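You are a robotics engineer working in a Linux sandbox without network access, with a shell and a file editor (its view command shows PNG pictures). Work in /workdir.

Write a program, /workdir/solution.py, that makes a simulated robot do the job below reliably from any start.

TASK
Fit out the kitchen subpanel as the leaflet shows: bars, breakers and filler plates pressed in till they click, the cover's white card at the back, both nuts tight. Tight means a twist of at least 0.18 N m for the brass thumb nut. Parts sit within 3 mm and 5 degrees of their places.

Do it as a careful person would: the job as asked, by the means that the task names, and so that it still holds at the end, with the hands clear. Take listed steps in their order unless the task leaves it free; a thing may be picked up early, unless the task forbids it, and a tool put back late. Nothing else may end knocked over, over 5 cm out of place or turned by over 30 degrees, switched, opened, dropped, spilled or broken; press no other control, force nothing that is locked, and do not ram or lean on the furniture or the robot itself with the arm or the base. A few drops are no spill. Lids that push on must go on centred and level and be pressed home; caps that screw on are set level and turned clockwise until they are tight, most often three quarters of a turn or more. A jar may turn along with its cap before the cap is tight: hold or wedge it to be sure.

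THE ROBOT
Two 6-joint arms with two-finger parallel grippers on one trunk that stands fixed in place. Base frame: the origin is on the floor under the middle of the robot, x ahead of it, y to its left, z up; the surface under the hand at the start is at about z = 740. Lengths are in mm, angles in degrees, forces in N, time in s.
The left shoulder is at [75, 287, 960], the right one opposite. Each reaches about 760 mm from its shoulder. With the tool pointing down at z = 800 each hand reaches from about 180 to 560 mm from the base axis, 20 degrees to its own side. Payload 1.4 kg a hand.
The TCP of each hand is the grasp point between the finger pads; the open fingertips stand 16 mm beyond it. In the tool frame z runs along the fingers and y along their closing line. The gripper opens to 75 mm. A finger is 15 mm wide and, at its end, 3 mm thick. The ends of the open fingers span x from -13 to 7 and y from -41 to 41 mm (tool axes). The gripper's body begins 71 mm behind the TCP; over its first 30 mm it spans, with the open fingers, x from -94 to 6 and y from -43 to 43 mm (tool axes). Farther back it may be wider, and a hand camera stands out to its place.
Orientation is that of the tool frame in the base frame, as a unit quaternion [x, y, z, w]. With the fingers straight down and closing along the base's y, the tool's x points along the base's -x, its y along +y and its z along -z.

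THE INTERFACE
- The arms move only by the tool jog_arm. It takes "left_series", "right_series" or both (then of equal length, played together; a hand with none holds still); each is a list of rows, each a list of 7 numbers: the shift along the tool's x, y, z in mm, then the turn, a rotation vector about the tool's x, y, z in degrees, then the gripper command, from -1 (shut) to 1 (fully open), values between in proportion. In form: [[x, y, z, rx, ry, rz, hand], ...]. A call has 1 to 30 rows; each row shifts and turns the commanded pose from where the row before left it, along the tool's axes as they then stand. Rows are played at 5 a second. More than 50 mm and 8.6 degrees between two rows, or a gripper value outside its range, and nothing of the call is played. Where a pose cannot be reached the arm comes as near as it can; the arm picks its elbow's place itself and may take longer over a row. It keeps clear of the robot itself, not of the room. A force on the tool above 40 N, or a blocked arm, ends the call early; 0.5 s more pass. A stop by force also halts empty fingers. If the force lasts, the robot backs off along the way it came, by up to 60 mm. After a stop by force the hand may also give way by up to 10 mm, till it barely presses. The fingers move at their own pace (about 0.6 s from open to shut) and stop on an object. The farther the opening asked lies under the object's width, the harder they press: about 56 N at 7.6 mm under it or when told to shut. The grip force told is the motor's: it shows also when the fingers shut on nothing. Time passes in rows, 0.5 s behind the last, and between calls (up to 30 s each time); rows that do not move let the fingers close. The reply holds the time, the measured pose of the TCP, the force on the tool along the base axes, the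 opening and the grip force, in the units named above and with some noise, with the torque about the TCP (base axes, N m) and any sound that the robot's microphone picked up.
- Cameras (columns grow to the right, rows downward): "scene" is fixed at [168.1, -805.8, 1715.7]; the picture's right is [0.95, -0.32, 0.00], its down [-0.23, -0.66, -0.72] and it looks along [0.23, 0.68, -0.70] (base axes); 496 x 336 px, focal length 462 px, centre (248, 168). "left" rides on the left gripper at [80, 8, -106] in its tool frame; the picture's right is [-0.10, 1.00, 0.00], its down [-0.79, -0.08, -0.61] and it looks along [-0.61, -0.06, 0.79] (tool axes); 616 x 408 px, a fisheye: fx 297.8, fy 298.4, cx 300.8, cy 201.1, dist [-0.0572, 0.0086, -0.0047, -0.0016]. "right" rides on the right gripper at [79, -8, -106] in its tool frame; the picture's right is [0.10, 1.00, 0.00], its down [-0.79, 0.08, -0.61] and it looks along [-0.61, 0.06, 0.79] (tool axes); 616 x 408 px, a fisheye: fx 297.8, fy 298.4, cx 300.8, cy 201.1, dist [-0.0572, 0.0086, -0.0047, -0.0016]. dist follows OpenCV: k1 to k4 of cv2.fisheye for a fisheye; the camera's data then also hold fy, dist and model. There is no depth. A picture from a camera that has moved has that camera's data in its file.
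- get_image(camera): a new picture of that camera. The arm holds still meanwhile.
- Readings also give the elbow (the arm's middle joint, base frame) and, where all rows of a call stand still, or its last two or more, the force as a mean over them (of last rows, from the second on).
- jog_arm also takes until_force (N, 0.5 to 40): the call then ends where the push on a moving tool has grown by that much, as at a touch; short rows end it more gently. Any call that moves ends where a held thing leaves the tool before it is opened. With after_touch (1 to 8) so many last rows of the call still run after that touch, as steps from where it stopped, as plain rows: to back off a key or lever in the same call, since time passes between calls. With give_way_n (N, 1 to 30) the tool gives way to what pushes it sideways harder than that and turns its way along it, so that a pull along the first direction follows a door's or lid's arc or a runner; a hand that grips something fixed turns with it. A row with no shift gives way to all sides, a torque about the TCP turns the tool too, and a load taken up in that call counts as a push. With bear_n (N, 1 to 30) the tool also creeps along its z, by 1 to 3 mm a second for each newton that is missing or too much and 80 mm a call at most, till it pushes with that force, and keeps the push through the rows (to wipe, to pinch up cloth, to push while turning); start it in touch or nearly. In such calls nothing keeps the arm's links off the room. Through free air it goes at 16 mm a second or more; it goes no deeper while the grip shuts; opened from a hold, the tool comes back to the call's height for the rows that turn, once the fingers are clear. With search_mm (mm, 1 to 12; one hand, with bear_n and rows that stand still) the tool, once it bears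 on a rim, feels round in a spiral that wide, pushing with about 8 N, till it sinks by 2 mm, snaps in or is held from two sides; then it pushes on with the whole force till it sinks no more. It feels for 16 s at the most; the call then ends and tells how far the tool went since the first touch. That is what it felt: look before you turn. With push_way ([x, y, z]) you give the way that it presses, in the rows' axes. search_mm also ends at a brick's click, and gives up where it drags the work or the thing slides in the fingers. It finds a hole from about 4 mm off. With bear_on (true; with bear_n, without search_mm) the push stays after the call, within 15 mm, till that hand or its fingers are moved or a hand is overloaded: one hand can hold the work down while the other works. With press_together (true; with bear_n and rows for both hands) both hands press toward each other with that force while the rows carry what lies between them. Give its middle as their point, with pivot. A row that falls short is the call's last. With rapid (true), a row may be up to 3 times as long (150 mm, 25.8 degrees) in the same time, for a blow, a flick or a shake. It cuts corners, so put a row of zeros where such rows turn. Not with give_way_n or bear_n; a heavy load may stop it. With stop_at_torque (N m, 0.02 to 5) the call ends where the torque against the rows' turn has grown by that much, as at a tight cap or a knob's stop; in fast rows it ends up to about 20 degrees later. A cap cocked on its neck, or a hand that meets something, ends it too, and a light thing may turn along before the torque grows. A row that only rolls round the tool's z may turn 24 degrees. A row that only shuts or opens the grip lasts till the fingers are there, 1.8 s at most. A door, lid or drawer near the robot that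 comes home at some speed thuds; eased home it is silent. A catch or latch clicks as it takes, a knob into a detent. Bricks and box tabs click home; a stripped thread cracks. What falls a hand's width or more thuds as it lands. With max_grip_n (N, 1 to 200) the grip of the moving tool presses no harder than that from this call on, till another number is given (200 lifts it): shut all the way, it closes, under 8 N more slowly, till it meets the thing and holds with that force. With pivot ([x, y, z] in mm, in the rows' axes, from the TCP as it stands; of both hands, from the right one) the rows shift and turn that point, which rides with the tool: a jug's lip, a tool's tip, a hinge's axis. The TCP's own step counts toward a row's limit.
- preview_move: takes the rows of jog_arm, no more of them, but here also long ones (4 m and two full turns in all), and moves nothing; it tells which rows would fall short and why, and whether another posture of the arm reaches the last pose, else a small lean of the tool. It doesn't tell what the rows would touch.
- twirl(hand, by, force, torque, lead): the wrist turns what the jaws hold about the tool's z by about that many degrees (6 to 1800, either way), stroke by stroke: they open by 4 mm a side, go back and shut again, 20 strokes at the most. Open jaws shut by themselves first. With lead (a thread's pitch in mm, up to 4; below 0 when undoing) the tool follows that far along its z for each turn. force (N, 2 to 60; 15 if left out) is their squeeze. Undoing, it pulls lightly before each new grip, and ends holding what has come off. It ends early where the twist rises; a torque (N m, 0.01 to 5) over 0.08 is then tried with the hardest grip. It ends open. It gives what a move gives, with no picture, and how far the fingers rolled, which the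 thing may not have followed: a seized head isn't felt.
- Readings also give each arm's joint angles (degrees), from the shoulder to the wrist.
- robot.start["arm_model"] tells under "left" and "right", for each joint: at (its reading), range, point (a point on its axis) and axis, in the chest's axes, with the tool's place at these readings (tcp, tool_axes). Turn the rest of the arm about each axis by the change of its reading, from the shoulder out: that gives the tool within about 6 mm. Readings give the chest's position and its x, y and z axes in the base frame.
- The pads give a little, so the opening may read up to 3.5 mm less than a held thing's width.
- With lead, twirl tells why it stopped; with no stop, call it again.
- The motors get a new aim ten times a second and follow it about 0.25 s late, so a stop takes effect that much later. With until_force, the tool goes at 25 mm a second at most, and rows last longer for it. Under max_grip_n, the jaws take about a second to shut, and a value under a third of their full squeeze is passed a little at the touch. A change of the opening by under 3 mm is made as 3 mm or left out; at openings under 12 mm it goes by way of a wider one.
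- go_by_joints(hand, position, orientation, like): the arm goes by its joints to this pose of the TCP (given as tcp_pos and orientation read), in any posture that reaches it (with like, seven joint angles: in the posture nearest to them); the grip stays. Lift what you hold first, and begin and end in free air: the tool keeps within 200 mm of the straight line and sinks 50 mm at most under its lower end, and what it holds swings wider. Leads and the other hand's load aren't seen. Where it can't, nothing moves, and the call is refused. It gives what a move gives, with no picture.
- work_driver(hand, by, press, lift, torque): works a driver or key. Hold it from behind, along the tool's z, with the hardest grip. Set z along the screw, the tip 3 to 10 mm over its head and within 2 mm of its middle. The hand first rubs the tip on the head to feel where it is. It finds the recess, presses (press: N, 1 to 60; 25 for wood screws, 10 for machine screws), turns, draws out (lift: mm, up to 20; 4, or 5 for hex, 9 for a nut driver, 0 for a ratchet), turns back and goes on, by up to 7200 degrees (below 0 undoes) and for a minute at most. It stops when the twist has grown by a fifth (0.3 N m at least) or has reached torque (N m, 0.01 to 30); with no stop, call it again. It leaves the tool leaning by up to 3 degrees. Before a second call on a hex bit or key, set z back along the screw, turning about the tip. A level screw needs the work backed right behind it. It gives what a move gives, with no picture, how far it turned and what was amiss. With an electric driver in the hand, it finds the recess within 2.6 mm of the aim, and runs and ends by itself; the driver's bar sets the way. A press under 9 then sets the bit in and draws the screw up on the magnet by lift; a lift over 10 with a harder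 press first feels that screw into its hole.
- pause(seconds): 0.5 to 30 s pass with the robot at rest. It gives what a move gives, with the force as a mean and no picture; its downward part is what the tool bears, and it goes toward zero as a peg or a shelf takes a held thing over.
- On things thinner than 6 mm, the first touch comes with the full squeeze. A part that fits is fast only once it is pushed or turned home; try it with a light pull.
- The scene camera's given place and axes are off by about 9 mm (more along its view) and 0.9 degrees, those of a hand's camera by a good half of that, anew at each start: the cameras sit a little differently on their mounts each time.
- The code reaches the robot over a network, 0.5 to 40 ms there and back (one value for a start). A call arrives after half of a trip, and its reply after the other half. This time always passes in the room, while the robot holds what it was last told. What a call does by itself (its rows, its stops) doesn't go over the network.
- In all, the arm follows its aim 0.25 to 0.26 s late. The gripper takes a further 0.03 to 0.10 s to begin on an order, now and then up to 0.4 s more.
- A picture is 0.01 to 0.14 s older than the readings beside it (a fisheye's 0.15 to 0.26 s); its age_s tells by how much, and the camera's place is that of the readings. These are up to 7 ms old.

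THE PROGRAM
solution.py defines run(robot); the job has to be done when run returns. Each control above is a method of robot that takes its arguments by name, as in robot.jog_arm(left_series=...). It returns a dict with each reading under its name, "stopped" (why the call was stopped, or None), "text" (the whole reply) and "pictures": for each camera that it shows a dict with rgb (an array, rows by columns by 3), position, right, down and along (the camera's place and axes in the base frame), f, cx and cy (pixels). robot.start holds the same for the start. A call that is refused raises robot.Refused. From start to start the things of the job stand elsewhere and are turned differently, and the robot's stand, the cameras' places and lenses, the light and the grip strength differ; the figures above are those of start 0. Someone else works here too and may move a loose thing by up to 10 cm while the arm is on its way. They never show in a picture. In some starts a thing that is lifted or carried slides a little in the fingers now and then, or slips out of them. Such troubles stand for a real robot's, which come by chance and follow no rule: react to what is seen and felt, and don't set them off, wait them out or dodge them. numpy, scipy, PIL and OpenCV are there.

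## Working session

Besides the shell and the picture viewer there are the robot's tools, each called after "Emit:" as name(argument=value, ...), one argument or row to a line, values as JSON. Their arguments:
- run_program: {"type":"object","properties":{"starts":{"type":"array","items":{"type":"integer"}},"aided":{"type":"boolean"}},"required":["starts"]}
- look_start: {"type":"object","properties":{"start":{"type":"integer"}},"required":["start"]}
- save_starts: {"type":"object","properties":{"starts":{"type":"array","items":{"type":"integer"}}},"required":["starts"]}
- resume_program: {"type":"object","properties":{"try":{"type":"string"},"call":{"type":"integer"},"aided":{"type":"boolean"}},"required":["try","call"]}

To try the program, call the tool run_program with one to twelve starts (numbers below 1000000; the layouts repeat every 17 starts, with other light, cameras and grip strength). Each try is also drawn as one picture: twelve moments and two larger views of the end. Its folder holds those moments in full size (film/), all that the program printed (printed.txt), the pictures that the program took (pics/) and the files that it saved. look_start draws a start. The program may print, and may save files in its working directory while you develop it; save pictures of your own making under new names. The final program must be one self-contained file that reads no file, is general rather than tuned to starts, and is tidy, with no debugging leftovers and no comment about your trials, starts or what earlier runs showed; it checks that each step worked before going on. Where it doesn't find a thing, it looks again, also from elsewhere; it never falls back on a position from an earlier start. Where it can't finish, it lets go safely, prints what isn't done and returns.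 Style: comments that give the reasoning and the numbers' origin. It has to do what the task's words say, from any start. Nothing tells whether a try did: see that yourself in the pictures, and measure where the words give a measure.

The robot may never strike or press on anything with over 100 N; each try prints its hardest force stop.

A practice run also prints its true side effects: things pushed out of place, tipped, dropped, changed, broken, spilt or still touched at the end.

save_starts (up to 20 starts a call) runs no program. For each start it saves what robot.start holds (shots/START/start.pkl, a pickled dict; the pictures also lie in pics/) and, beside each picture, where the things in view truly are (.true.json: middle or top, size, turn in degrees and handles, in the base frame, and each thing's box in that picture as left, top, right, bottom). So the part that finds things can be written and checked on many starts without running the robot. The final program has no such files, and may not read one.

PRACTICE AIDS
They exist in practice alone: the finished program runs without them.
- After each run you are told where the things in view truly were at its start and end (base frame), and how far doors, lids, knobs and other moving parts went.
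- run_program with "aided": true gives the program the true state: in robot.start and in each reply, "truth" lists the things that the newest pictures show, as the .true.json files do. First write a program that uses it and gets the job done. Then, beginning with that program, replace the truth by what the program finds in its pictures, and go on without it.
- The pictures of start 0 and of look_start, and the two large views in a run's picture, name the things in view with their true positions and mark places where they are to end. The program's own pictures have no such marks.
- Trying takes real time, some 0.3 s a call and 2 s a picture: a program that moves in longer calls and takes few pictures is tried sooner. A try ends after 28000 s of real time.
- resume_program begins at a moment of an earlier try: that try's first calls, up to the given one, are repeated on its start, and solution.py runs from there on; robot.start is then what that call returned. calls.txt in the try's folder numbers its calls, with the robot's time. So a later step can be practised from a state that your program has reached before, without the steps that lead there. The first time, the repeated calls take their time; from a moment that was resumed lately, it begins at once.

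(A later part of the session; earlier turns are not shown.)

Emit:
run_program(
  starts=[31,30,17,20,23,25],
  aided=true,
)

```text
start 31: the program ran to its end; ended at 1480 s after 920 calls; force stops 0; side effects: none; picture: runs/030_start31/film.png
truly, at the start (base frame, mm): subpanel enclosure middle [460.0, 316.0, 775.0], turned 178.0 degrees; subpanel cover middle [461.0, 609.0, 753.0], turned 8.0 degrees; black double breaker middle [347.0, 140.0, 764.0], turned 119.0 degrees; red single breaker middle [461.0, 162.0, 773.0], turned -112.0 degrees; red single breaker middle [395.0, -50.0, 782.0], turned -90.0 degrees; yellow single breaker middle [505.0, -23.0, 782.0], turned -90.0 degrees; blue single breaker middle [322.0, 51.0, 756.0], turned 180.0 degrees; green single breaker middle [505.0, 30.0, 782.0], turned -90.0 degrees; blue single breaker middle [395.0, -105.0, 782.0], turned -90.0 degrees; white neutral bar middle [580.0, 52.0, 757.0], turned -89.0 degrees; green ground bar middle [634.0, -89.0, 757.0], turned 114.0 degrees; white filler plate middle [497.0, -70.0, 756.0], turned -90.0 degrees; white filler plate middle [497.0, -120.0, 756.0], turned -90.0 degrees; brass thumb nut middle [573.0, -110.0, 757.0], turned -90.0 degrees; brass thumb nut middle [664.0, 163.0, 748.0], turned 40.0 degrees; breaker carrier middle [490.0, -15.0, 748.0], turned -90.0 degrees
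truly, at the end (base frame, mm): subpanel enclosure middle [460.0, 316.0, 775.0], turned 178.0 degrees; subpanel cover middle [461.0, 315.0, 808.0], turned 178.0 degrees; black double breaker middle [536.0, 314.0, 782.0], turned 178.0 degrees; red single breaker middle [488.0, 315.0, 782.0], turned 179.0 degrees; red single breaker middle [507.0, 314.0, 782.0], turned 178.0 degrees; yellow single breaker middle [469.0, 316.0, 782.0], turned 178.0 degrees; blue single breaker middle [393.0, 318.0, 782.0], turned 179.0 degrees; green single breaker middle [412.0, 317.0, 782.0], turned 178.0 degrees; blue single breaker middle [431.0, 317.0, 782.0], turned 178.0 degrees; white filler plate middle [451.0, 315.0, 799.0], turned -2.0 degrees; white filler plate middle [375.0, 318.0, 799.0], turned -2.0 degrees; brass thumb nut middle [345.0, 239.0, 805.0], turned -101.0 degrees; brass thumb nut middle [574.0, 392.0, 805.0], turned 22.0 degrees
The subpanel is fitted out.

start 30: the program ran to its end; ended at 3835 s after 1801 calls; force stops 0; side effects: none; picture: runs/030_start30/film.png
truly, at the start (base frame, mm): subpanel enclosure middle [512.0, 234.0, 775.0], turned -86.0 degrees; subpanel cover middle [453.0, 597.0, 753.0], turned 74.0 degrees; black double breaker middle [324.0, 84.0, 763.0], turned 124.0 degrees; red single breaker middle [505.0, 33.0, 782.0], turned -90.0 degrees; red single breaker middle [395.0, -100.0, 782.0], turned -90.0 degrees; yellow single breaker middle [505.0, -73.0, 782.0], turned -90.0 degrees; blue single breaker middle [395.0, -45.0, 782.0], turned -90.0 degrees; green single breaker middle [505.0, -20.0, 782.0], turned -90.0 degrees; blue single breaker middle [395.0, -155.0, 782.0], turned -90.0 degrees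; white neutral bar middle [580.0, -18.0, 761.0], turned -90.0 degrees; green ground bar middle [671.0, -96.0, 753.0], turned -134.0 degrees; white filler plate middle [497.0, -120.0, 756.0], turned -90.0 degrees; white filler plate middle [497.0, -170.0, 756.0], turned -90.0 degrees; brass thumb nut middle [563.0, -156.0, 757.0], turned 138.0 degrees; brass thumb nut middle [683.0, 152.0, 748.0], turned -107.0 degrees; breaker carrier middle [490.0, -65.0, 748.0], turned -90.0 degrees
truly, at the end (base frame, mm): subpanel enclosure middle [511.0, 234.0, 775.0], turned -86.0 degrees; subpanel cover middle [453.0, 597.0, 753.0], turned 74.0 degrees; black double breaker middle [324.0, 84.0, 763.0], turned 124.0 degrees; red single breaker middle [507.0, 33.0, 782.0], turned -90.0 degrees; red single breaker middle [395.0, -100.0, 782.0], turned -90.0 degrees; yellow single breaker middle [505.0, -73.0, 782.0], turned -90.0 degrees; blue single breaker middle [395.0, -45.0, 782.0], turned -90.0 degrees; green single breaker middle [507.0, -21.0, 782.0], turned -89.0 degrees; blue single breaker middle [395.0, -155.0, 782.0], turned -90.0 degrees; white neutral bar middle [580.0, -18.0, 761.0], turned -90.0 degrees; green ground bar middle [671.0, -96.0, 753.0], turned -134.0 degrees; white filler plate middle [497.0, -120.0, 756.0], turned -90.0 degrees; white filler plate middle [497.0, -170.0, 756.0], turned -90.0 degrees; brass thumb nut middle [563.0, -156.0, 757.0], turned 138.0 degrees; brass thumb nut middle [446.0, 15.0, 757.0], turned -48.0 degrees; breaker carrier middle [490.0, -65.0, 748.0], turned -90.0 degrees
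Setback: no way to bring a neutral bar to its place
Setback: no way to bring a neutral bar to its place
Setback: no way to bring a neutral bar to its place
Setback: no way to bring a neutral bar to its place
Setback: no way to bring a neutral bar to its place
Setback: no way to bring a neutral bar to its place
Setback: no way to bring a neutral bar to its place
Setback: no way to bring a neutral bar to its place
Setback: no way to bring a neutral bar to its place
Setback: no way to bring a neutral bar to its place
Setback: no way to bring a neutral bar to its place

start 17: the program ran to its end; ended at 1754 s after 1092 calls; force stops 2, the hardest at 40 N; side effects: none; picture: runs/030_start17/film.png
truly, at the start (base frame, mm): subpanel enclosure middle [463.0, 160.0, 775.0], turned -96.0 degrees; subpanel cover middle [539.0, 494.0, 753.0], turned 90.0 degrees; black double breaker middle [361.0, -59.0, 782.0], turned -7.0 degrees; red single breaker middle [448.0, -66.0, 782.0], turned 87.0 degrees; red single breaker middle [404.0, -184.0, 782.0], turned -91.0 degrees; yellow single breaker middle [515.0, -160.0, 782.0], turned -91.0 degrees; blue single breaker middle [405.0, -129.0, 782.0], turned -91.0 degrees; green single breaker middle [516.0, -107.0, 782.0], turned -91.0 degrees; blue single breaker middle [403.0, -239.0, 782.0], turned -91.0 degrees; white neutral bar middle [591.0, -107.0, 761.0], turned -91.0 degrees; green ground bar middle [628.0, -214.0, 761.0], turned -91.0 degrees; white filler plate middle [505.0, -207.0, 756.0], turned -91.0 degrees; white filler plate middle [504.0, -257.0, 756.0], turned -91.0 degrees; brass thumb nut middle [580.0, -249.0, 757.0], turned -91.0 degrees; brass thumb nut middle [691.0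, 27.0, 748.0], turned -166.0 degrees; breaker carrier middle [500.0, -152.0, 748.0], turned -91.0 degrees
truly, at the end (base frame, mm): subpanel enclosure middle [463.0, 160.0, 775.0], turned -96.0 degrees; subpanel cover middle [464.0, 161.0, 808.0], turned -96.0 degrees; black double breaker middle [471.0, 236.0, 782.0], turned -97.0 degrees; red single breaker middle [468.0, 207.0, 782.0], turned -97.0 degrees; red single breaker middle [466.0, 188.0, 782.0], turned -96.0 degrees; yellow single breaker middle [464.0, 169.0, 782.0], turned -97.0 degrees; blue single breaker middle [460.0, 132.0, 782.0], turned -96.0 degrees; green single breaker middle [458.0, 113.0, 782.0], turned -96.0 degrees; blue single breaker middle [456.0, 94.0, 782.0], turned -96.0 degrees; white filler plate middle [463.0, 151.0, 799.0], turned 84.0 degrees; white filler plate middle [455.0, 76.0, 799.0], turned 84.0 degrees; brass thumb nut middle [531.0, 40.0, 805.0], turned -88.0 degrees; brass thumb nut middle [395.0, 280.0, 805.0], turned 129.0 degrees; breaker carrier middle [500.0, -152.0, 748.0], turned -91.0 degrees
Setback: the nut isn't where it was
Setback: the hand didn't get down
Setback: stopped in row 2 (left hand): the force on the tool passed its limit at 40 N (the readings are from after the stop); the commanded pose is now the measured one
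Setback: the nut isn't where it was
Setback: it doesn't go home
Setback: stopped in row 2 (left hand): the force on the tool passed its limit at 40 N (the readings are from after the stop); the commanded pose is now the measured one
Setback: the hand didn't get down
The subpanel is fitted out.

start 20: the program ran to its end; ended at 1601 s after 981 calls; force stops 0; side effects: none; picture: runs/030_start20/film.png
truly, at the start (base frame, mm): subpanel enclosure middle [484.0, 159.0, 775.0], turned -163.0 degrees; subpanel cover middle [493.0, 462.0, 753.0], turned 94.0 degrees; black double breaker middle [395.0, -127.0, 782.0], turned -90.0 degrees; red single breaker middle [484.0, -42.0, 749.0], turned -54.0 degrees; red single breaker middle [395.0, -250.0, 782.0], turned -90.0 degrees; yellow single breaker middle [505.0, -223.0, 782.0], turned -90.0 degrees; blue single breaker middle [395.0, -195.0, 782.0], turned -90.0 degrees; green single breaker middle [505.0, -170.0, 782.0], turned -90.0 degrees; blue single breaker middle [395.0, -305.0, 782.0], turned -90.0 degrees; white neutral bar middle [580.0, -168.0, 761.0], turned -90.0 degrees; green ground bar middle [676.0, -286.0, 748.0], turned -62.0 degrees; white filler plate middle [497.0, -270.0, 756.0], turned -90.0 degrees; white filler plate middle [497.0, -320.0, 756.0], turned -90.0 degrees; brass thumb nut middle [600.0, -285.0, 757.0], turned 58.0 degrees; brass thumb nut middle [623.0, -80.0, 752.0], turned -91.0 degrees; breaker carrier middle [490.0, -215.0, 748.0], turned -90.0 degrees
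truly, at the end (base frame, mm): subpanel enclosure middle [484.0, 159.0, 775.0], turned -163.0 degrees; subpanel cover middle [485.0, 159.0, 808.0], turned -163.0 degrees; black double breaker middle [557.0, 181.0, 782.0], turned -163.0 degrees; red single breaker middle [511.0, 167.0, 782.0], turned -162.0 degrees; red single breaker middle [530.0, 173.0, 782.0], turned -163.0 degrees; yellow single breaker middle [493.0, 162.0, 782.0], turned -163.0 degrees; blue single breaker middle [421.0, 139.0, 782.0], turned -163.0 degrees; green single breaker middle [439.0, 145.0, 782.0], turned -162.0 degrees; blue single breaker middle [457.0, 151.0, 782.0], turned -162.0 degrees; white filler plate middle [476.0, 156.0, 799.0], turned 17.0 degrees; white filler plate middle [403.0, 134.0, 799.0], turned 17.0 degrees; brass thumb nut middle [400.0, 50.0, 805.0], turned -44.0 degrees; brass thumb nut middle [568.0, 268.0, 805.0], turned -135.0 degrees; breaker carrier middle [490.0, -215.0, 748.0], turned -90.0 degrees
Setback: the hand didn't get down
The subpanel is fitted out.

start 23: the program ran to its end; ended at 1326 s after 763 calls; force stops 0; side effects: none; picture: runs/030_start23/film.png
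truly, at the start (base frame, mm): subpanel enclosure middle [366.0, 122.0, 775.0], turned -85.0 degrees; subpanel cover middle [438.0, 499.0, 753.0], turned -78.0 degrees; black double breaker middle [295.0, -77.0, 782.0], turned -90.0 degrees; red single breaker middle [405.0, -67.0, 782.0], turned -90.0 degrees; red single breaker middle [295.0, -200.0, 782.0], turned -90.0 degrees; yellow single breaker middle [405.0, -173.0, 782.0], turned -90.0 degrees; blue single breaker middle [295.0, -145.0, 782.0], turned -90.0 degrees; green single breaker middle [405.0, -120.0, 782.0], turned -90.0 degrees; blue single breaker middle [295.0, -255.0, 782.0], turned -90.0 degrees; white neutral bar middle [480.0, -118.0, 761.0], turned -90.0 degrees; green ground bar middle [578.0, -203.0, 748.0], turned 96.0 degrees; white filler plate middle [375.0, -222.0, 756.0], turned -176.0 degrees; white filler plate middle [397.0, -270.0, 756.0], turned -90.0 degrees; brass thumb nut middle [451.0, -257.0, 757.0], turned -23.0 degrees; brass thumb nut middle [527.0, -20.0, 753.0], turned 177.0 degrees; breaker carrier middle [390.0, -165.0, 748.0], turned -90.0 degrees
truly, at the end (base frame, mm): subpanel enclosure middle [366.0, 122.0, 775.0], turned -85.0 degrees; subpanel cover middle [365.0, 122.0, 808.0], turned -86.0 degrees; black double breaker middle [360.0, 198.0, 782.0], turned -86.0 degrees; red single breaker middle [362.0, 170.0, 782.0], turned -85.0 degrees; red single breaker middle [364.0, 151.0, 782.0], turned -86.0 degrees; yellow single breaker middle [365.0, 132.0, 782.0], turned -86.0 degrees; blue single breaker middle [368.0, 94.0, 782.0], turned -86.0 degrees; green single breaker middle [369.0, 75.0, 782.0], turned -86.0 degrees; blue single breaker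 middle [371.0, 56.0, 782.0], turned -85.0 degrees; white filler plate middle [366.0, 113.0, 799.0], turned 95.0 degrees; white filler plate middle [372.0, 37.0, 799.0], turned -86.0 degrees; brass thumb nut middle [454.0, 17.0, 805.0], turned -139.0 degrees; brass thumb nut middle [277.0, 228.0, 805.0], turned -162.0 degrees; breaker carrier middle [390.0, -165.0, 748.0], turned -90.0 degrees
Setback: it doesn't go home
The subpanel is fitted out.

start 25: the program ran to its end; ended at 1733 s after 1062 calls; force stops 0; side effects: none; picture: runs/030_start25/film.png
truly, at the start (base frame, mm): subpanel enclosure middle [481.0, 209.0, 775.0], turned -49.0 degrees; subpanel cover middle [517.0, 570.0, 753.0], turned -106.0 degrees; black double breaker middle [395.0, -27.0, 782.0], turned -90.0 degrees; red single breaker middle [505.0, -17.0, 782.0], turned -90.0 degrees; red single breaker middle [395.0, -150.0, 782.0], turned -90.0 degrees; yellow single breaker middle [505.0, -123.0, 782.0], turned -90.0 degrees; blue single breaker middle [395.0, -95.0, 782.0], turned -90.0 degrees; green single breaker middle [505.0, -70.0, 782.0], turned -90.0 degrees; blue single breaker middle [395.0, -205.0, 782.0], turned -90.0 degrees; white neutral bar middle [580.0, -68.0, 761.0], turned -90.0 degrees; green ground bar middle [707.0, -149.0, 748.0], turned 82.0 degrees; white filler plate middle [497.0, -170.0, 756.0], turned -90.0 degrees; white filler plate middle [497.0, -220.0, 756.0], turned -90.0 degrees; brass thumb nut middle [573.0, -210.0, 757.0], turned -90.0 degrees; brass thumb nut middle [623.0, -30.0, 757.0], turned -90.0 degrees; breaker carrier middle [490.0, -115.0, 748.0], turned -90.0 degrees
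truly, at the end (base frame, mm): subpanel enclosure middle [481.0, 209.0, 775.0], turned -49.0 degrees; subpanel cover middle [480.0, 209.0, 808.0], turned -49.0 degrees; black double breaker middle [431.0, 266.0, 782.0], turned -49.0 degrees; red single breaker middle [450.0, 245.0, 782.0], turned -50.0 degrees; red single breaker middle [462.0, 230.0, 782.0], turned -49.0 degrees; yellow single breaker middle [475.0, 216.0, 782.0], turned -50.0 degrees; blue single breaker middle [499.0, 187.0, 782.0], turned -49.0 degrees; green single breaker middle [512.0, 173.0, 782.0], turned -50.0 degrees; blue single breaker middle [524.0, 158.0, 782.0], turned -49.0 degrees; white filler plate middle [486.0, 202.0, 799.0], turned -50.0 degrees; white filler plate middle [536.0, 145.0, 799.0], turned -49.0 degrees; brass thumb nut middle [615.0, 176.0, 805.0], turned -77.0 degrees; brass thumb nut middle [347.0, 241.0, 805.0], turned -80.0 degrees; breaker carrier middle [490.0, -115.0, 748.0], turned -90.0 degrees
Setback: the neutral bar slipped out of the fingers
Setback: the ground bar isn't where it was
Setback: the ground bar slipped out of the fingers
Setback: the fingers closed to 13 mm on the ground bar, not 8
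The subpanel is fitted out.
```

```bash
cd /workdir; grep -v "^    look" runs/030_start30/log.txt | cut -c1-200 | head -90; echo; grep -v "^    look" runs/030_start31/log.txt | cut -c1-200 | sed -n 18,60p
```

```text
 SURVEY [0 t0 c0]
   choose True cover [452. 612. 754.] yaw76 tilt0
   choose True leaflet [818. 324. 872.] yaw-0 tilt0
   choose True red breaker [413. -89. 782.] yaw-88 tilt0
   choose True red breaker [521.  49. 782.] yaw-88 tilt0
   choose True blue breaker [412. -33. 782.] yaw-88 tilt0
   choose True blue breaker [ 415. -144.  783.] yaw-88 tilt0
   choose True green breaker [522.  -4. 783.] yaw-88 tilt0
   choose True yellow breaker [524. -58. 782.] yaw-88 tilt0
   choose True black breaker [336.  96. 765.] yaw123 tilt97
   choose True carrier [506. -51. 749.] yaw2 tilt0
   choose False neutral bar ?
   choose False neutral bar ?
   choose False neutral bar ?
   choose True ground bar [690. -76. 750.] yaw-133 tilt92
   choose True filler [ 518. -106.  754.] yaw-87 tilt10
   choose True filler [598.  17. 758.] yaw-179 tilt7
   choose True nut [ 585. -141.  757.] yaw-160 tilt0
   choose True nut [693. 172. 748.] yaw-114 tilt0
   choose False neutral bar ?
   choose False neutral bar ?
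   choose False neutral bar ?
   choose False neutral bar ?
   choose False neutral bar ?
   choose False neutral bar ?
 surveyed [90 t207 c77] ['neutral bar'] [(array([ 1.1, -0.2, -0.2, -3.1,  0.9,  0.3]), array([-0.3, -0.2])), (array([ 1.1,  0.1, -0.9, -4.9,  1.2, -5. ]), array([-1. , -0.2]))]
  plan 1.9s nut [693. 172. 748.] yaw-114 tilt0 left fam8 tilt42>40 skew2 [503. 240. 748.] up1.0
  take [90 t207 c80]
    down [-1.3 -0.9 -0.1 -0.   0.2  0. ] [2. 0. 0.]
  took True w25.5/25.2 [-1.6  0.3 -0.3 -0.3  2.8  0.2]
FETCH [102 t233 c81] nut [672. 175. 840.] yaw-113 tilt3
  plan 0.3s nut [672. 175. 840.] yaw-113 tilt3 left fam-1 tilt40>43 skew0 [503. 240. 748.] up1.0
  set_down [102 t233 c82]
    down [-1.6 -2.8 -1.   0.  -0.4 -0.2] [-4.  2.  3.]
  lies nut [511. 241. 756.] yaw-78 tilt0 [0.1 7.9 0.7 0.1 0.  2.9]
FETCH [118 t257 c84] nut [511. 241. 756.] yaw-78 tilt0
  plan 0.0s nut [511. 241. 756.] yaw-78 tilt0 left fam5 tilt10>10 skew0 FINAL
  take [118 t257 c84]
    down [ 1.6 -0.2  0.3  0.   0.3  0.3] [-1. -0. -1.]
  took True w25.5/25.2 [-0.2  0.  -1.6 -0.1  0.1  0. ]
FETCH [127 t272 c86] nut [512. 241. 856.] yaw-79 tilt1
  plan 0.0s nut [512. 241. 856.] yaw-79 tilt1 left fam-1 tilt10>10 skew0 FINAL
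  set_down [127 t272 c87]
    follow filler
    down [-0.7  1.4 -2.5 -0.2  0.3  0.2] [-1.  1.  4.]
  lies nut [461.  29. 757.] yaw-54 tilt0 [-0.2  3.9  0.6 -0.1  0.2 -2.2]
FETCH [140 t289 c89] nut [461.  29. 757.] yaw-54 tilt0
    down [-0.4 -0.7  0.4 -0.  -0.  -0.1] [-0.  0.  0.]
PULLED [152 t306 c91] [ 0.2 -0.4  0.5 -0.1 -0.1 -0.2]
    down [ 0.8  1.   0.5 -0.3  0.3 -0. ] [-0.  0.  0.]
PULLED [164 t321 c93] [-0.   0.   0.1 -0.  -0.  -0. ]
INSTALL neutral bar [164 t321 c93] 333MB
 SURVEY [164 t321 c93]
   choose False neutral bar ?
   choose False neutral bar ?
   choose False neutral bar ?
   choose False neutral bar ?
   choose False neutral bar ?
   choose False neutral bar ?
   choose False neutral bar ?
   choose False neutral bar ?
   choose False neutral bar ?
 surveyed [253 t502 c116] ['neutral bar'] [(array([ 1.1, -0.5, -0.1, -4.1,  1. ,  0.3]), array([-0.3, -0.2])), (array([ 1.1,  0.2, -0.8, -4.7,  1.2, -4.9]), array([-1. , -0.3]))]
 SETBACK [253 t502 c116] no way to bring a neutral bar to its place
 SETBACK [253 t502 c116] no way to bring a neutral bar to its place
 SETBACK [253 t502 c116] no way to bring a neutral bar to its place
 SETBACK [253 t502 c116] no way to bring a neutral bar to its place
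FAILED INSTALL neutral bar
INSTALL ground bar [253 t502 c116] 341MB
  plan 0.4s ground bar [688. -76. 752.] yaw-132 tilt91 right fam3 tilt44>50 skew0 [362. 269. 748.] up0.0
  take [253 t502 c117]
  took False w21.8/7.6 False
 RECOVER [255 t511 c118] ['neutral bar', 'filler']
  plan 0.6s ground bar [688. -76. 751.] yaw-132 tilt91 right fam3 tilt44>50 skew0 [362. 268. 748.] up0.0
  take [262 t527 c120]
  took False w21.8/7.6 False
 RECOVER [265 t536 c121] ['neutral bar', 'filler']
  plan 0.3s ground bar [688. -76. 751.] yaw-132 tilt91 right fam3 tilt44>50 skew0 [364. 217. 748.] up0.0
  take [272 t552 c123]
  took False w21.8/7.6 False
 RECOVER [275 t562 c123] ['neutral bar', 'filler']
  plan 0.3s ground bar [688. -76. 751.] yaw-132 tilt91 right fam3 tilt44>50 skew0 [364. 217. 748.] up0.0
  take [282 t578 c125]
  took False w21.8/7.6 False
 RECOVER [285 t587 c126] ['neutral bar', 'filler']
  plan 0.3s ground bar [688. -76. 751.] yaw-132 tilt90 right fam3 tilt44>50 skew0 [364. 217. 748.] up0.0
  take [292 t603 c128]
  took False w21.8/7.6 False
 RECOVER [295 t612 c129] ['neutral bar', 'filler']
  plan 0.2s ground bar [688. -76. 751.] yaw-132 tilt91 right fam3 tilt44>50 skew0 [364. 217. 748.] up0.0

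 surveyed [30 t56 c62] [] [(array([-0.1,  1. , -0.9, -0.8, -1.2,  0.8]), array([-0.1, -0.6])), (array([-0.4, -0.2, -0.6, -1.8,  0. ,  2.9]), array([-0.6, -0.1]))]
INSTALL neutral bar [30 t56 c65] 320MB
  plan 0.9s neutral bar [581.  46. 757.] yaw-90 tilt90 None
  plan 0.2s neutral bar [581.  46. 757.] yaw-90 tilt90 left fam2 tilt50>50 skew0 [573. 475. 748.] up0.0
  take [30 t56 c73]
    down [ 0.6  1.2 -0.3 -0.3  0.2 -0. ] [-10.   2.   2.]
  took True w23.7/23.5 [-2.3 -0.3 -0.5 -0.5  0.  -0.1]
  plan 0.1s neutral bar [570.  51. 853.] yaw-89 tilt90 None
  plan 0.3s neutral bar [570.  51. 853.] yaw-89 tilt90 left fam-1 tilt50>50 skew0 [589. 464. 748.] up0.0
  set_down [44 t105 c84]
    down [-1.5  2.2  1.6 -0.4 -0.8  0.4] [ 2.  1. -0.]
  lies neutral bar [587. 451. 748.] yaw-25 tilt90 [ 3.1  0.  -1.6 -0.1  0.2 -0. ]
  plan 0.6s neutral bar [587. 451. 748.] yaw-25 tilt90 None
  plan 0.0s neutral bar [587. 451. 748.] yaw-25 tilt90 left fam3 tilt50>70 skew0 FINAL
  take [57 t130 c94]
    down [ 0.6 -0.5 -1.4  0.1 -0.1 -0.1] [-1. -0.  0.]
  took True w7.5/7.6 [-0.1 -0.1  1.1  0.4 -0.2  0.2]
  plan 0.1s neutral bar [583. 450. 848.] yaw-25 tilt89 None
  plan 0.0s neutral bar [583. 450. 848.] yaw-25 tilt89 left fam-1 tilt50>69 skew0 FINAL
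  set_down [66 t150 c104]
    down [ 0.2 -0.7 -0.2 -0.   0.1  0.1] [-0. -1. -1.]
  lies neutral bar [548. 470. 755.] yaw23 tilt0 [  1.2   1.9 -30.5   0.  -27.1  -0.1]
  plan 0.0s neutral bar [548. 470. 755.] yaw23 tilt0 left fam0 tilt10>10 skew0 FINAL
  take [77 t174 c106]
    down [-0.9 -0.1 -0.7  0.1  0.   0.1] [-1. -1.  0.]
  took True w15.6/15.8 [ 1.4 -0.2  0.5  0.1  0.  -0.3]
  plan 0.0s neutral bar [531. 462. 854.] yaw24 tilt1 left fam-1 tilt9>10 skew0 FINAL
  insert [87 t188 c107] tilt10
      ! 103  heard: snap
    press 24 moved [-0.3  0.7 -1.2] [-0.  0.  2.] True
INSTALL ground bar [107 t213 c113] 385MB
  plan 0.3s ground bar [641. -95. 757.] yaw114 tilt90 left fam3 tilt50>50 skew0 [452. 661. 751.] up0.0
  take [107 t213 c113]
    down [-1.  -0.2  0.7 -0.1 -0.2  0.2] [-1.  0.  0.]
  took True w7.8/7.6 [-0.7 -0.4 -2.  -0.5 -0.1 -0.5]
  plan 0.2s ground bar [634. -88. 846.] yaw115 tilt91 left fam-1 tilt49>50 skew0 [453. 661. 751.] up0.0
  set_down [117 t227 c115]
    down [-0.6  0.5 -0.2 -0.1  0.   0. ] [-0. -0.  1.]
  lies ground bar [439. 668. 751.] yaw-121 tilt90 [ 1.1  0.1  0.9 -0.2 -1.   0.2]
  plan 0.1s ground bar [439. 668. 751.] yaw-121 tilt90 left fam4 tilt50>40 skew0 [387. 649. 743.] up1.0
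  take [131 t245 c117]
    down [-0.7  0.   0.1  0.2 -0.2 -0.2] [-1. -2. -0.]
  took True w59.1/59.6 [-1.  -0.2  1.7  0.1 -0.5  0.3]
```

View /workdir/runs/030_start30/film.png

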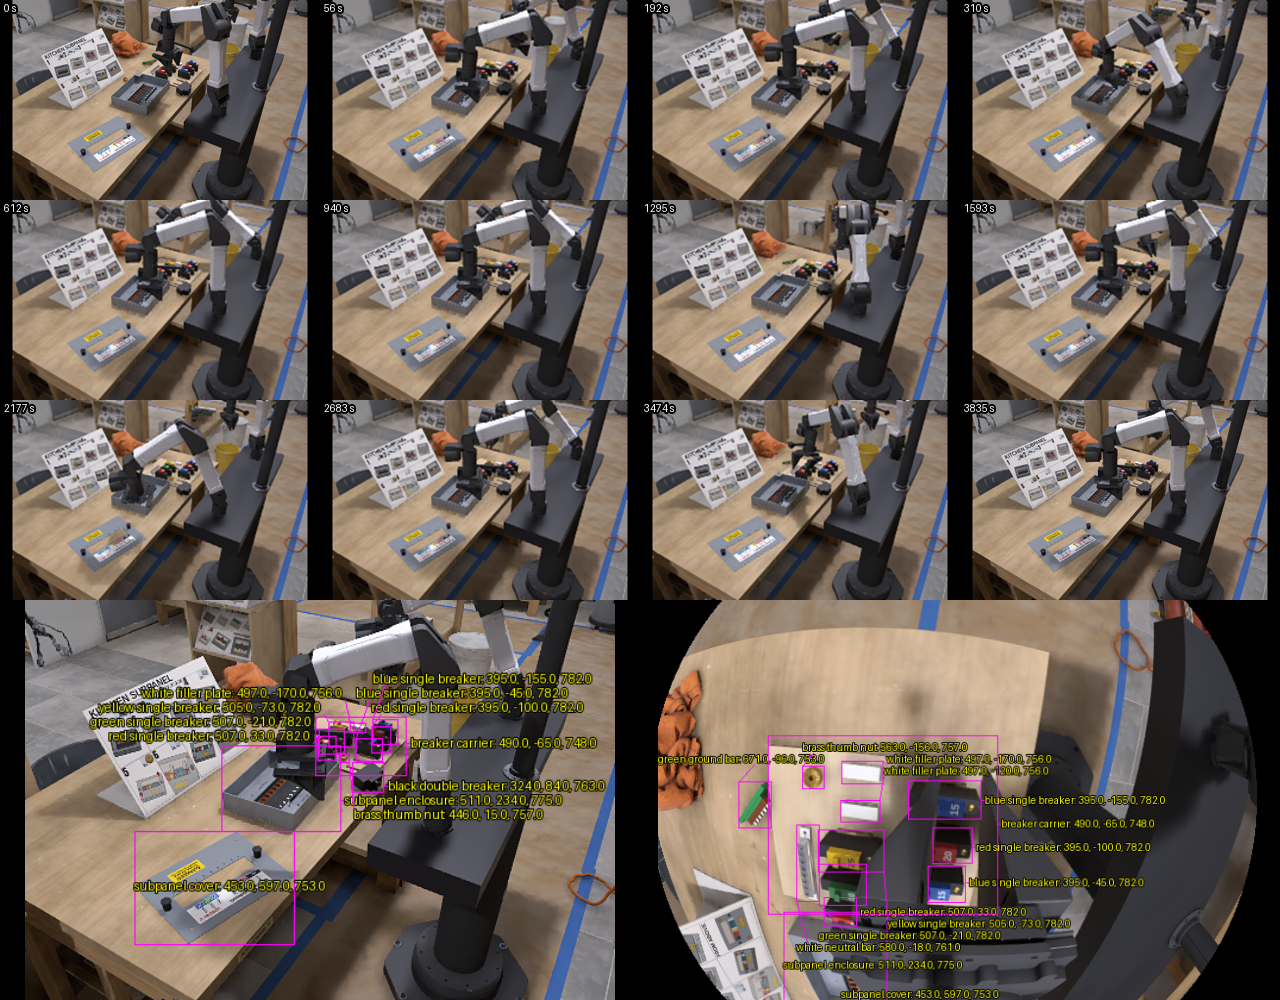

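```bash
cd /workdir; cat src/45_search.py; cat tools/t57.py
```

```text
# ---------------------------------------------------------------------------------------------
# Finding a thing anywhere: guess many poses, and keep the one whose colours explain the most
# ---------------------------------------------------------------------------------------------


@functools.cache
class Dots:
    """About so many points on a shape's outside. Small patches of a colour tell the most, so they get more."""

    WAYS = carry(turn(Z, 137.5 * np.arange(200)) @ turn(Y, np.degrees(np.arccos(np.linspace(1, -1, 200)))), (0, 0, 1))

    def __init__(self, shape, count):
        materials, corners, normals = (np.array(column) for column in zip(*shape.faces))
        areas = np.linalg.norm(np.cross(corners[:, 1] - corners[:, 0], corners[:, 2] - corners[:, 0]), axis=1) / 2
        face = np.searchsorted(np.cumsum(areas) / areas.sum(), (np.arange(12000) + 0.5) / 12000)
        points = np.einsum("nk,nki->ni", np.random.default_rng(0).dirichlet((1, 1, 1), len(face)), corners[face])
        outside = (shape.distance(points + 0.02 * normals[face]) > 0) & (materials[face] != ANY)
        points, normals, materials = points[outside], normals[face[outside]], materials[face[outside]]
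        # Of these many, take again and again the one that is farthest from all taken; it stands for those nearest to it.
        density = np.bincount(materials)[materials, None] ** -0.2
        places = np.float32(np.c_[np.c_[points, normals * shape.radius / np.sqrt(count) * 3] * density, 1000 * materials])
        kept, apart, nearest = [], np.full(len(places), np.inf), np.zeros(len(places), int)
        for number in range(count):
            kept.append(apart.argmax())
            squares = np.einsum("ni,ni->n", *[places - places[kept[-1]]] * 2)
            nearest[squares < apart], apart = number, np.minimum(apart, squares)
        share = np.bincount(nearest)
        middles = np.transpose([np.bincount(nearest, column) / share for column in points.T])
        middles -= normals[kept] * np.sum((middles - points[kept]) * normals[kept], 1, keepdims=True)
        self.points, self.normals, self.materials = np.float32(middles), np.float32(normals[kept]), materials[kept]
        self.areas, self.middle = np.float32(share * areas.sum() / len(face)), shape.middle
        self.open = np.ones((len(self.WAYS), len(kept)), np.float32)  # for a camera 350 mm away in each of the ways
        for row, camera in zip(self.open, shape.middle + 350 * self.WAYS):
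            front = np.sum((camera - self.points) * self.normals, 1) > 0
            rays = self.points[front] - camera
            row[front] = shape.cast(camera, unit(rays))[0] > np.linalg.norm(rays, axis=1) - 0.5

    def unhidden(self, cameras):
        """How far each dot is clear of the shape's other parts, for cameras at these places in its frame."""
        weights = np.maximum(np.float32(unit(cameras - self.middle) @ self.WAYS.T) - 0.965, 0)  # ways within 15 degrees
        used = weights.any(0)
        return cv2.gemm(weights[:, used] / weights.sum(1, keepdims=True), self.open[used], 1, None, 0)


class Evidence:
    """What a view shows of a kind of thing, beyond the bare wood and the bodies that are placed already."""

    POOR = -3.5  # all scores below this count alike: the pixel shows something else

    def __init__(self, view, bodies, kind):
        self.view, self.pose = view, view.pose
        rows, columns = view.clear.shape
        bodies = [Body(body.shape, inverse(self.pose) @ body.pose) for body in bodies] + view.fingers()
        depth, index, material, _ = cast(np.zeros(3), view.grid, bodies)
        material[(index < 0) | (material == PLY)] = WOOD
        depth, material = (cv2.resize(np.float32(values).reshape(rows // 2, -1), (columns, rows), interpolation=cv2.INTER_NEAREST)
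                           for values in (depth, material))
        self.depth, self.backdrop = view.clear * depth, np.full((rows, columns), self.POOR, np.float32)
        for stuff in (WOOD, PLY, *np.unique(material[::2, ::2]).astype(int)):
            near = cv2.dilate(np.uint8(material == (WOOD if stuff == PLY else stuff)), np.ones((3, 3), np.uint8)) > 0
            self.backdrop[near] = np.maximum(self.backdrop[near], view.scores[near, stuff])
        for key in () if kind.large else kind.keys:  # patches of its colour far larger than itself are floor or furniture
            window, open_ = [int(4 * kind.shape.radius * view.focal[0] / max(self.pose[Z, 3] - TABLE, 100))] * 2, self.depth > 150
            excess = np.maximum(view.scores[..., key] - self.backdrop, 0) * open_
            self.backdrop += np.minimum(excess, 1.5 * cv2.blur(excess, window) / (cv2.blur(np.float32(open_), window) + 0.05))

    def gains(self, points, materials):
        """How much better these materials at these points (camera frame) fit than the backdrop; which of them show."""
        rows, columns = self.view.cells(self.view.project(points))
        shown = self.depth[rows, columns] > np.sqrt(np.einsum("...i,...i", points, points)) - 4
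        scores = np.maximum(np.float32(self.view.scores[rows, columns, materials]), self.POOR)
        return shown * (scores - self.backdrop[rows, columns]), shown

    def worth(self, poses, dots):
        """For each pose of a shape, the gains summed over the pixels that it covers, and their number."""
        poses = np.float32(inverse(self.pose) @ poses)
        points = carry(poses, dots.points)
        cameras = inverse(poses)[:, :3, 3]
        facing = np.maximum(cameras @ dots.normals.T - np.sum(dots.points * dots.normals, 1), 0)
        pixels = facing * dots.areas * dots.unhidden(cameras) * self.view.focal[0] ** 2
        pixels /= np.einsum("kni,kni->kn", points, points) ** 1.5
        gains, shown = self.gains(points, dots.materials)
        return np.array([(gains * pixels).sum(1), (shown * pixels).sum(1)])


def worth(evidence, poses, dots):
    return sum(piece.worth(poses, dots) for piece in evidence)


def in_work_area(points):
    """Ahead of the robot's own table, and no farther from it than the leaflet stands."""
    return (points[..., X] > 170) & (points[..., X] < 900) & (np.abs(points[..., Y]) < 850)


def guesses(evidence, kind, key, floors, count=2000):
    """Poses at rest on one of these floors that put a spot of a key colour on a pixel of that colour."""
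    random, dots = np.random.default_rng(0), Dots(kind.shape, 400)
    spots, normals = dots.points[dots.materials == key], dots.normals[dots.materials == key]
    cameras, rays = [], []
    for piece in evidence:
        score = piece.view.scores[..., key]
        rows, columns = np.nonzero((score > -1) & (score > piece.backdrop + 1) & (piece.depth > 0))
        rays.append(piece.view.rays(np.c_[columns, rows]) @ piece.pose[:3, :3].T)
        cameras.append(np.tile(piece.pose[:3, 3], (len(rows), 1)))
    cameras, rays = np.vstack(cameras), np.vstack(rays)
    usable = np.flatnonzero((rays[:, Z] < -0.2) & in_work_area(cameras + rays * (TABLE + 20 - cameras[:, Z:]) / rays[:, Z:]))
    if not len(usable):
        return np.zeros((0, 4, 4))
    pixel, spot, rest = (random.choice(among, 20 * count) for among in (usable, len(spots), len(kind.rests)))
    cameras, rays, poses = cameras[pixel], rays[pixel], turn(Z, random.uniform(0, 360, 20 * count)) @ kind.rests[rest]
    spots, normals = (np.einsum("nij,nj->ni", poses[:, :3, :3], values[spot]) for values in (spots, normals))
    heights = spots[:, Z] + poses[:, Z, 3] + random.choice(floors, 20 * count)
    points = cameras + rays * ((heights - cameras[:, Z]) / rays[:, Z])[:, None]
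    poses[:, :3, 3] = points - spots
    # The spot has to face the camera, and the other views should show its colour at that point too.
    agree = sum(piece.gains(carry(inverse(piece.pose), points), key)[0] for piece in evidence)
    agree = np.where((np.sum(normals * rays, 1) < 0) & in_work_area(points), agree, -np.inf)
    return poses[np.argsort(-agree * random.uniform(0.3, 1, len(agree)))[:count]]


def climb(evidence, shape, pose, cover, dots=400, trials=80, rounds=6):
    """The pose that explains the most, within about this covariance, by sampling ever closer round the best."""
    random, root = np.random.default_rng(0), np.linalg.cholesky(cover)
    centre, scatter = np.zeros(6), np.eye(6)
    for _ in range(rounds):
        steps = centre + random.standard_normal((trials, 6)) @ scatter.T
        gain, pixels = worth(evidence, pose @ nudge(steps @ root.T, shape.middle), Dots(shape, dots))
        best = steps[np.argsort(0.004 * pixels.mean() * np.sum(steps**2, 1) - gain)[: trials // 7]] - centre
        # Scatter is taken round the old centre, so that it stays wide along the way that it is going.
        centre, scatter = centre + best.mean(0), np.linalg.cholesky(0.8 * best.T @ best / len(best) + 0.2 * scatter @ scatter.T)
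    return pose @ nudge(root @ centre, shape.middle)


def ranked(evidence, kind, poses, dots):
    """The poses and their gains, the best first. The less a pose looks like lying still, the more it has to explain."""
    poses = np.array(poses)
    gains = worth(evidence, poses, Dots(kind.shape, dots))[0]
    gains -= np.abs(gains) * (kind.lean(poses) / 110) ** 2
    return poses[np.argsort(-gains)], -np.sort(-gains)


def unlike(kind, poses, most):
    """Indices of the first so many poses that differ clearly from all before them."""
    left, picked = np.arange(len(poses)), []
    while len(left) and len(picked) < most:
        picked.append(left[0])
        left = left[~kind.alike(poses[left], poses[left[0]])]
    return picked


def nearest_views(evidence, shape, pose, most=6):
    pixels = np.array([piece.worth(pose[None], Dots(shape, 120))[1, 0] for piece in evidence])
    return [evidence[k] for k in np.argsort(-pixels)[: np.clip(np.count_nonzero(pixels), 1, most)]]


def candidates(evidence, kind, poses):
    """Breed from these poses; gives the few that explain nearly the most, with their gains."""
    random, shape, root = np.random.default_rng(0), kind.shape, np.linalg.cholesky(kind.slack)
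    poses = ranked(evidence, kind, poses, 120)[0]
    for scale in (1.2, 1.0, 0.8, 0.6):
        parents = poses[unlike(kind, poses, 16)]
        poses = parents[:, None] @ nudge(random.standard_normal((len(parents), 24, 6)) @ root.T * scale, shape.middle)
        # A box looks much the same after a quarter or half turn, so the best is tried in all such ways.
        poses = ranked(evidence, kind, [*parents, *poses.reshape(-1, 4, 4), *parents[0] @ kind.turns], 120)[0]
    poses, gains = ranked(evidence, kind, poses[unlike(kind, poses, 8)], 400)
    poses = [climb(nearest_views(evidence, shape, pose), shape, pose, kind.slack / 2)
             for pose in poses[gains >= gains[0] - abs(gains[0]) / 3][:5]]
    best = ranked(evidence, kind, poses, 1200)[0][0]
    poses, gains = ranked(evidence, kind, [*poses, *best @ kind.turns], 1200)
    return [(poses[k], gains[k]) for k in unlike(kind, poses, 5) if gains[k] >= gains[0] - abs(gains[0]) / 7]


# t57.py spec... : replay first survey; spec = run folder or layout number; prints misses against the truth
exec(open('rp.py').read())
from base import truth
class St:
    def __init__(s,st): s.start=st
def get(spec):
    if '_' not in spec:
        k=int(spec);st,out=pickle.load(open(glob.glob('/workdir/runs/01[78]_start%d/survey.pkl'%(102+k))[0],'rb'));out=[(o[0],o[1]) for o in out]
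    else:
        k=int(spec.split('start')[1])%17;st=pickle.load(open('/workdir/shots/%d/start.pkl'%k,'rb'))
        out=[pic(spec,n) for n in [int(l.split()[0]) for l in open('/workdir/runs/%s/calls.txt'%spec) if 'get_image' in l][:14]]
    w=Handler(St(st));V=[]
    for side,p in out: w.arms[side].opening=75;V.append(View(p,w.arms[side]))
    for a in w.arms.values(): a.find_mount([v for v in V if v.arm is a][-4:])
    return k,w,V
def report(k,w):
    tr=truth(k);g=w.named('green breaker')[0];off=g.middle-[t for t in tr if tname(t['name'])==g.name][0]['centre'];s=''
    for th in w.things:
        c=[t for t in tr if tname(t['name'])==th.name]
        if th in w.lost: s+=' | %s LOST'%th.name;continue
        if not c: continue
        t=min(c,key=lambda t:np.linalg.norm(t['centre']-th.middle+off));d=th.middle-off*(1,1,0)-t['centre'];tilt=180-tl(th.pose)
        if np.linalg.norm(d[:2])>8 or abs(d[2])>5 or abs(tilt-t['tilt'])>15: s+=' | %s %s tilt %.0f/%.0f'%(th.name,d.round(),tilt,t['tilt'])
    return s
if __name__=='__main__':
  for spec in sys.argv[1:]:
    t0=time.process_time();k,w,V=get(spec);w.locate_first(V)
    for th in w.things:
        if th in w.lost: w.find_in(th,V)
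    print(spec,'%.0fs'%(time.process_time()-t0),report(k,w),flush=True)
```

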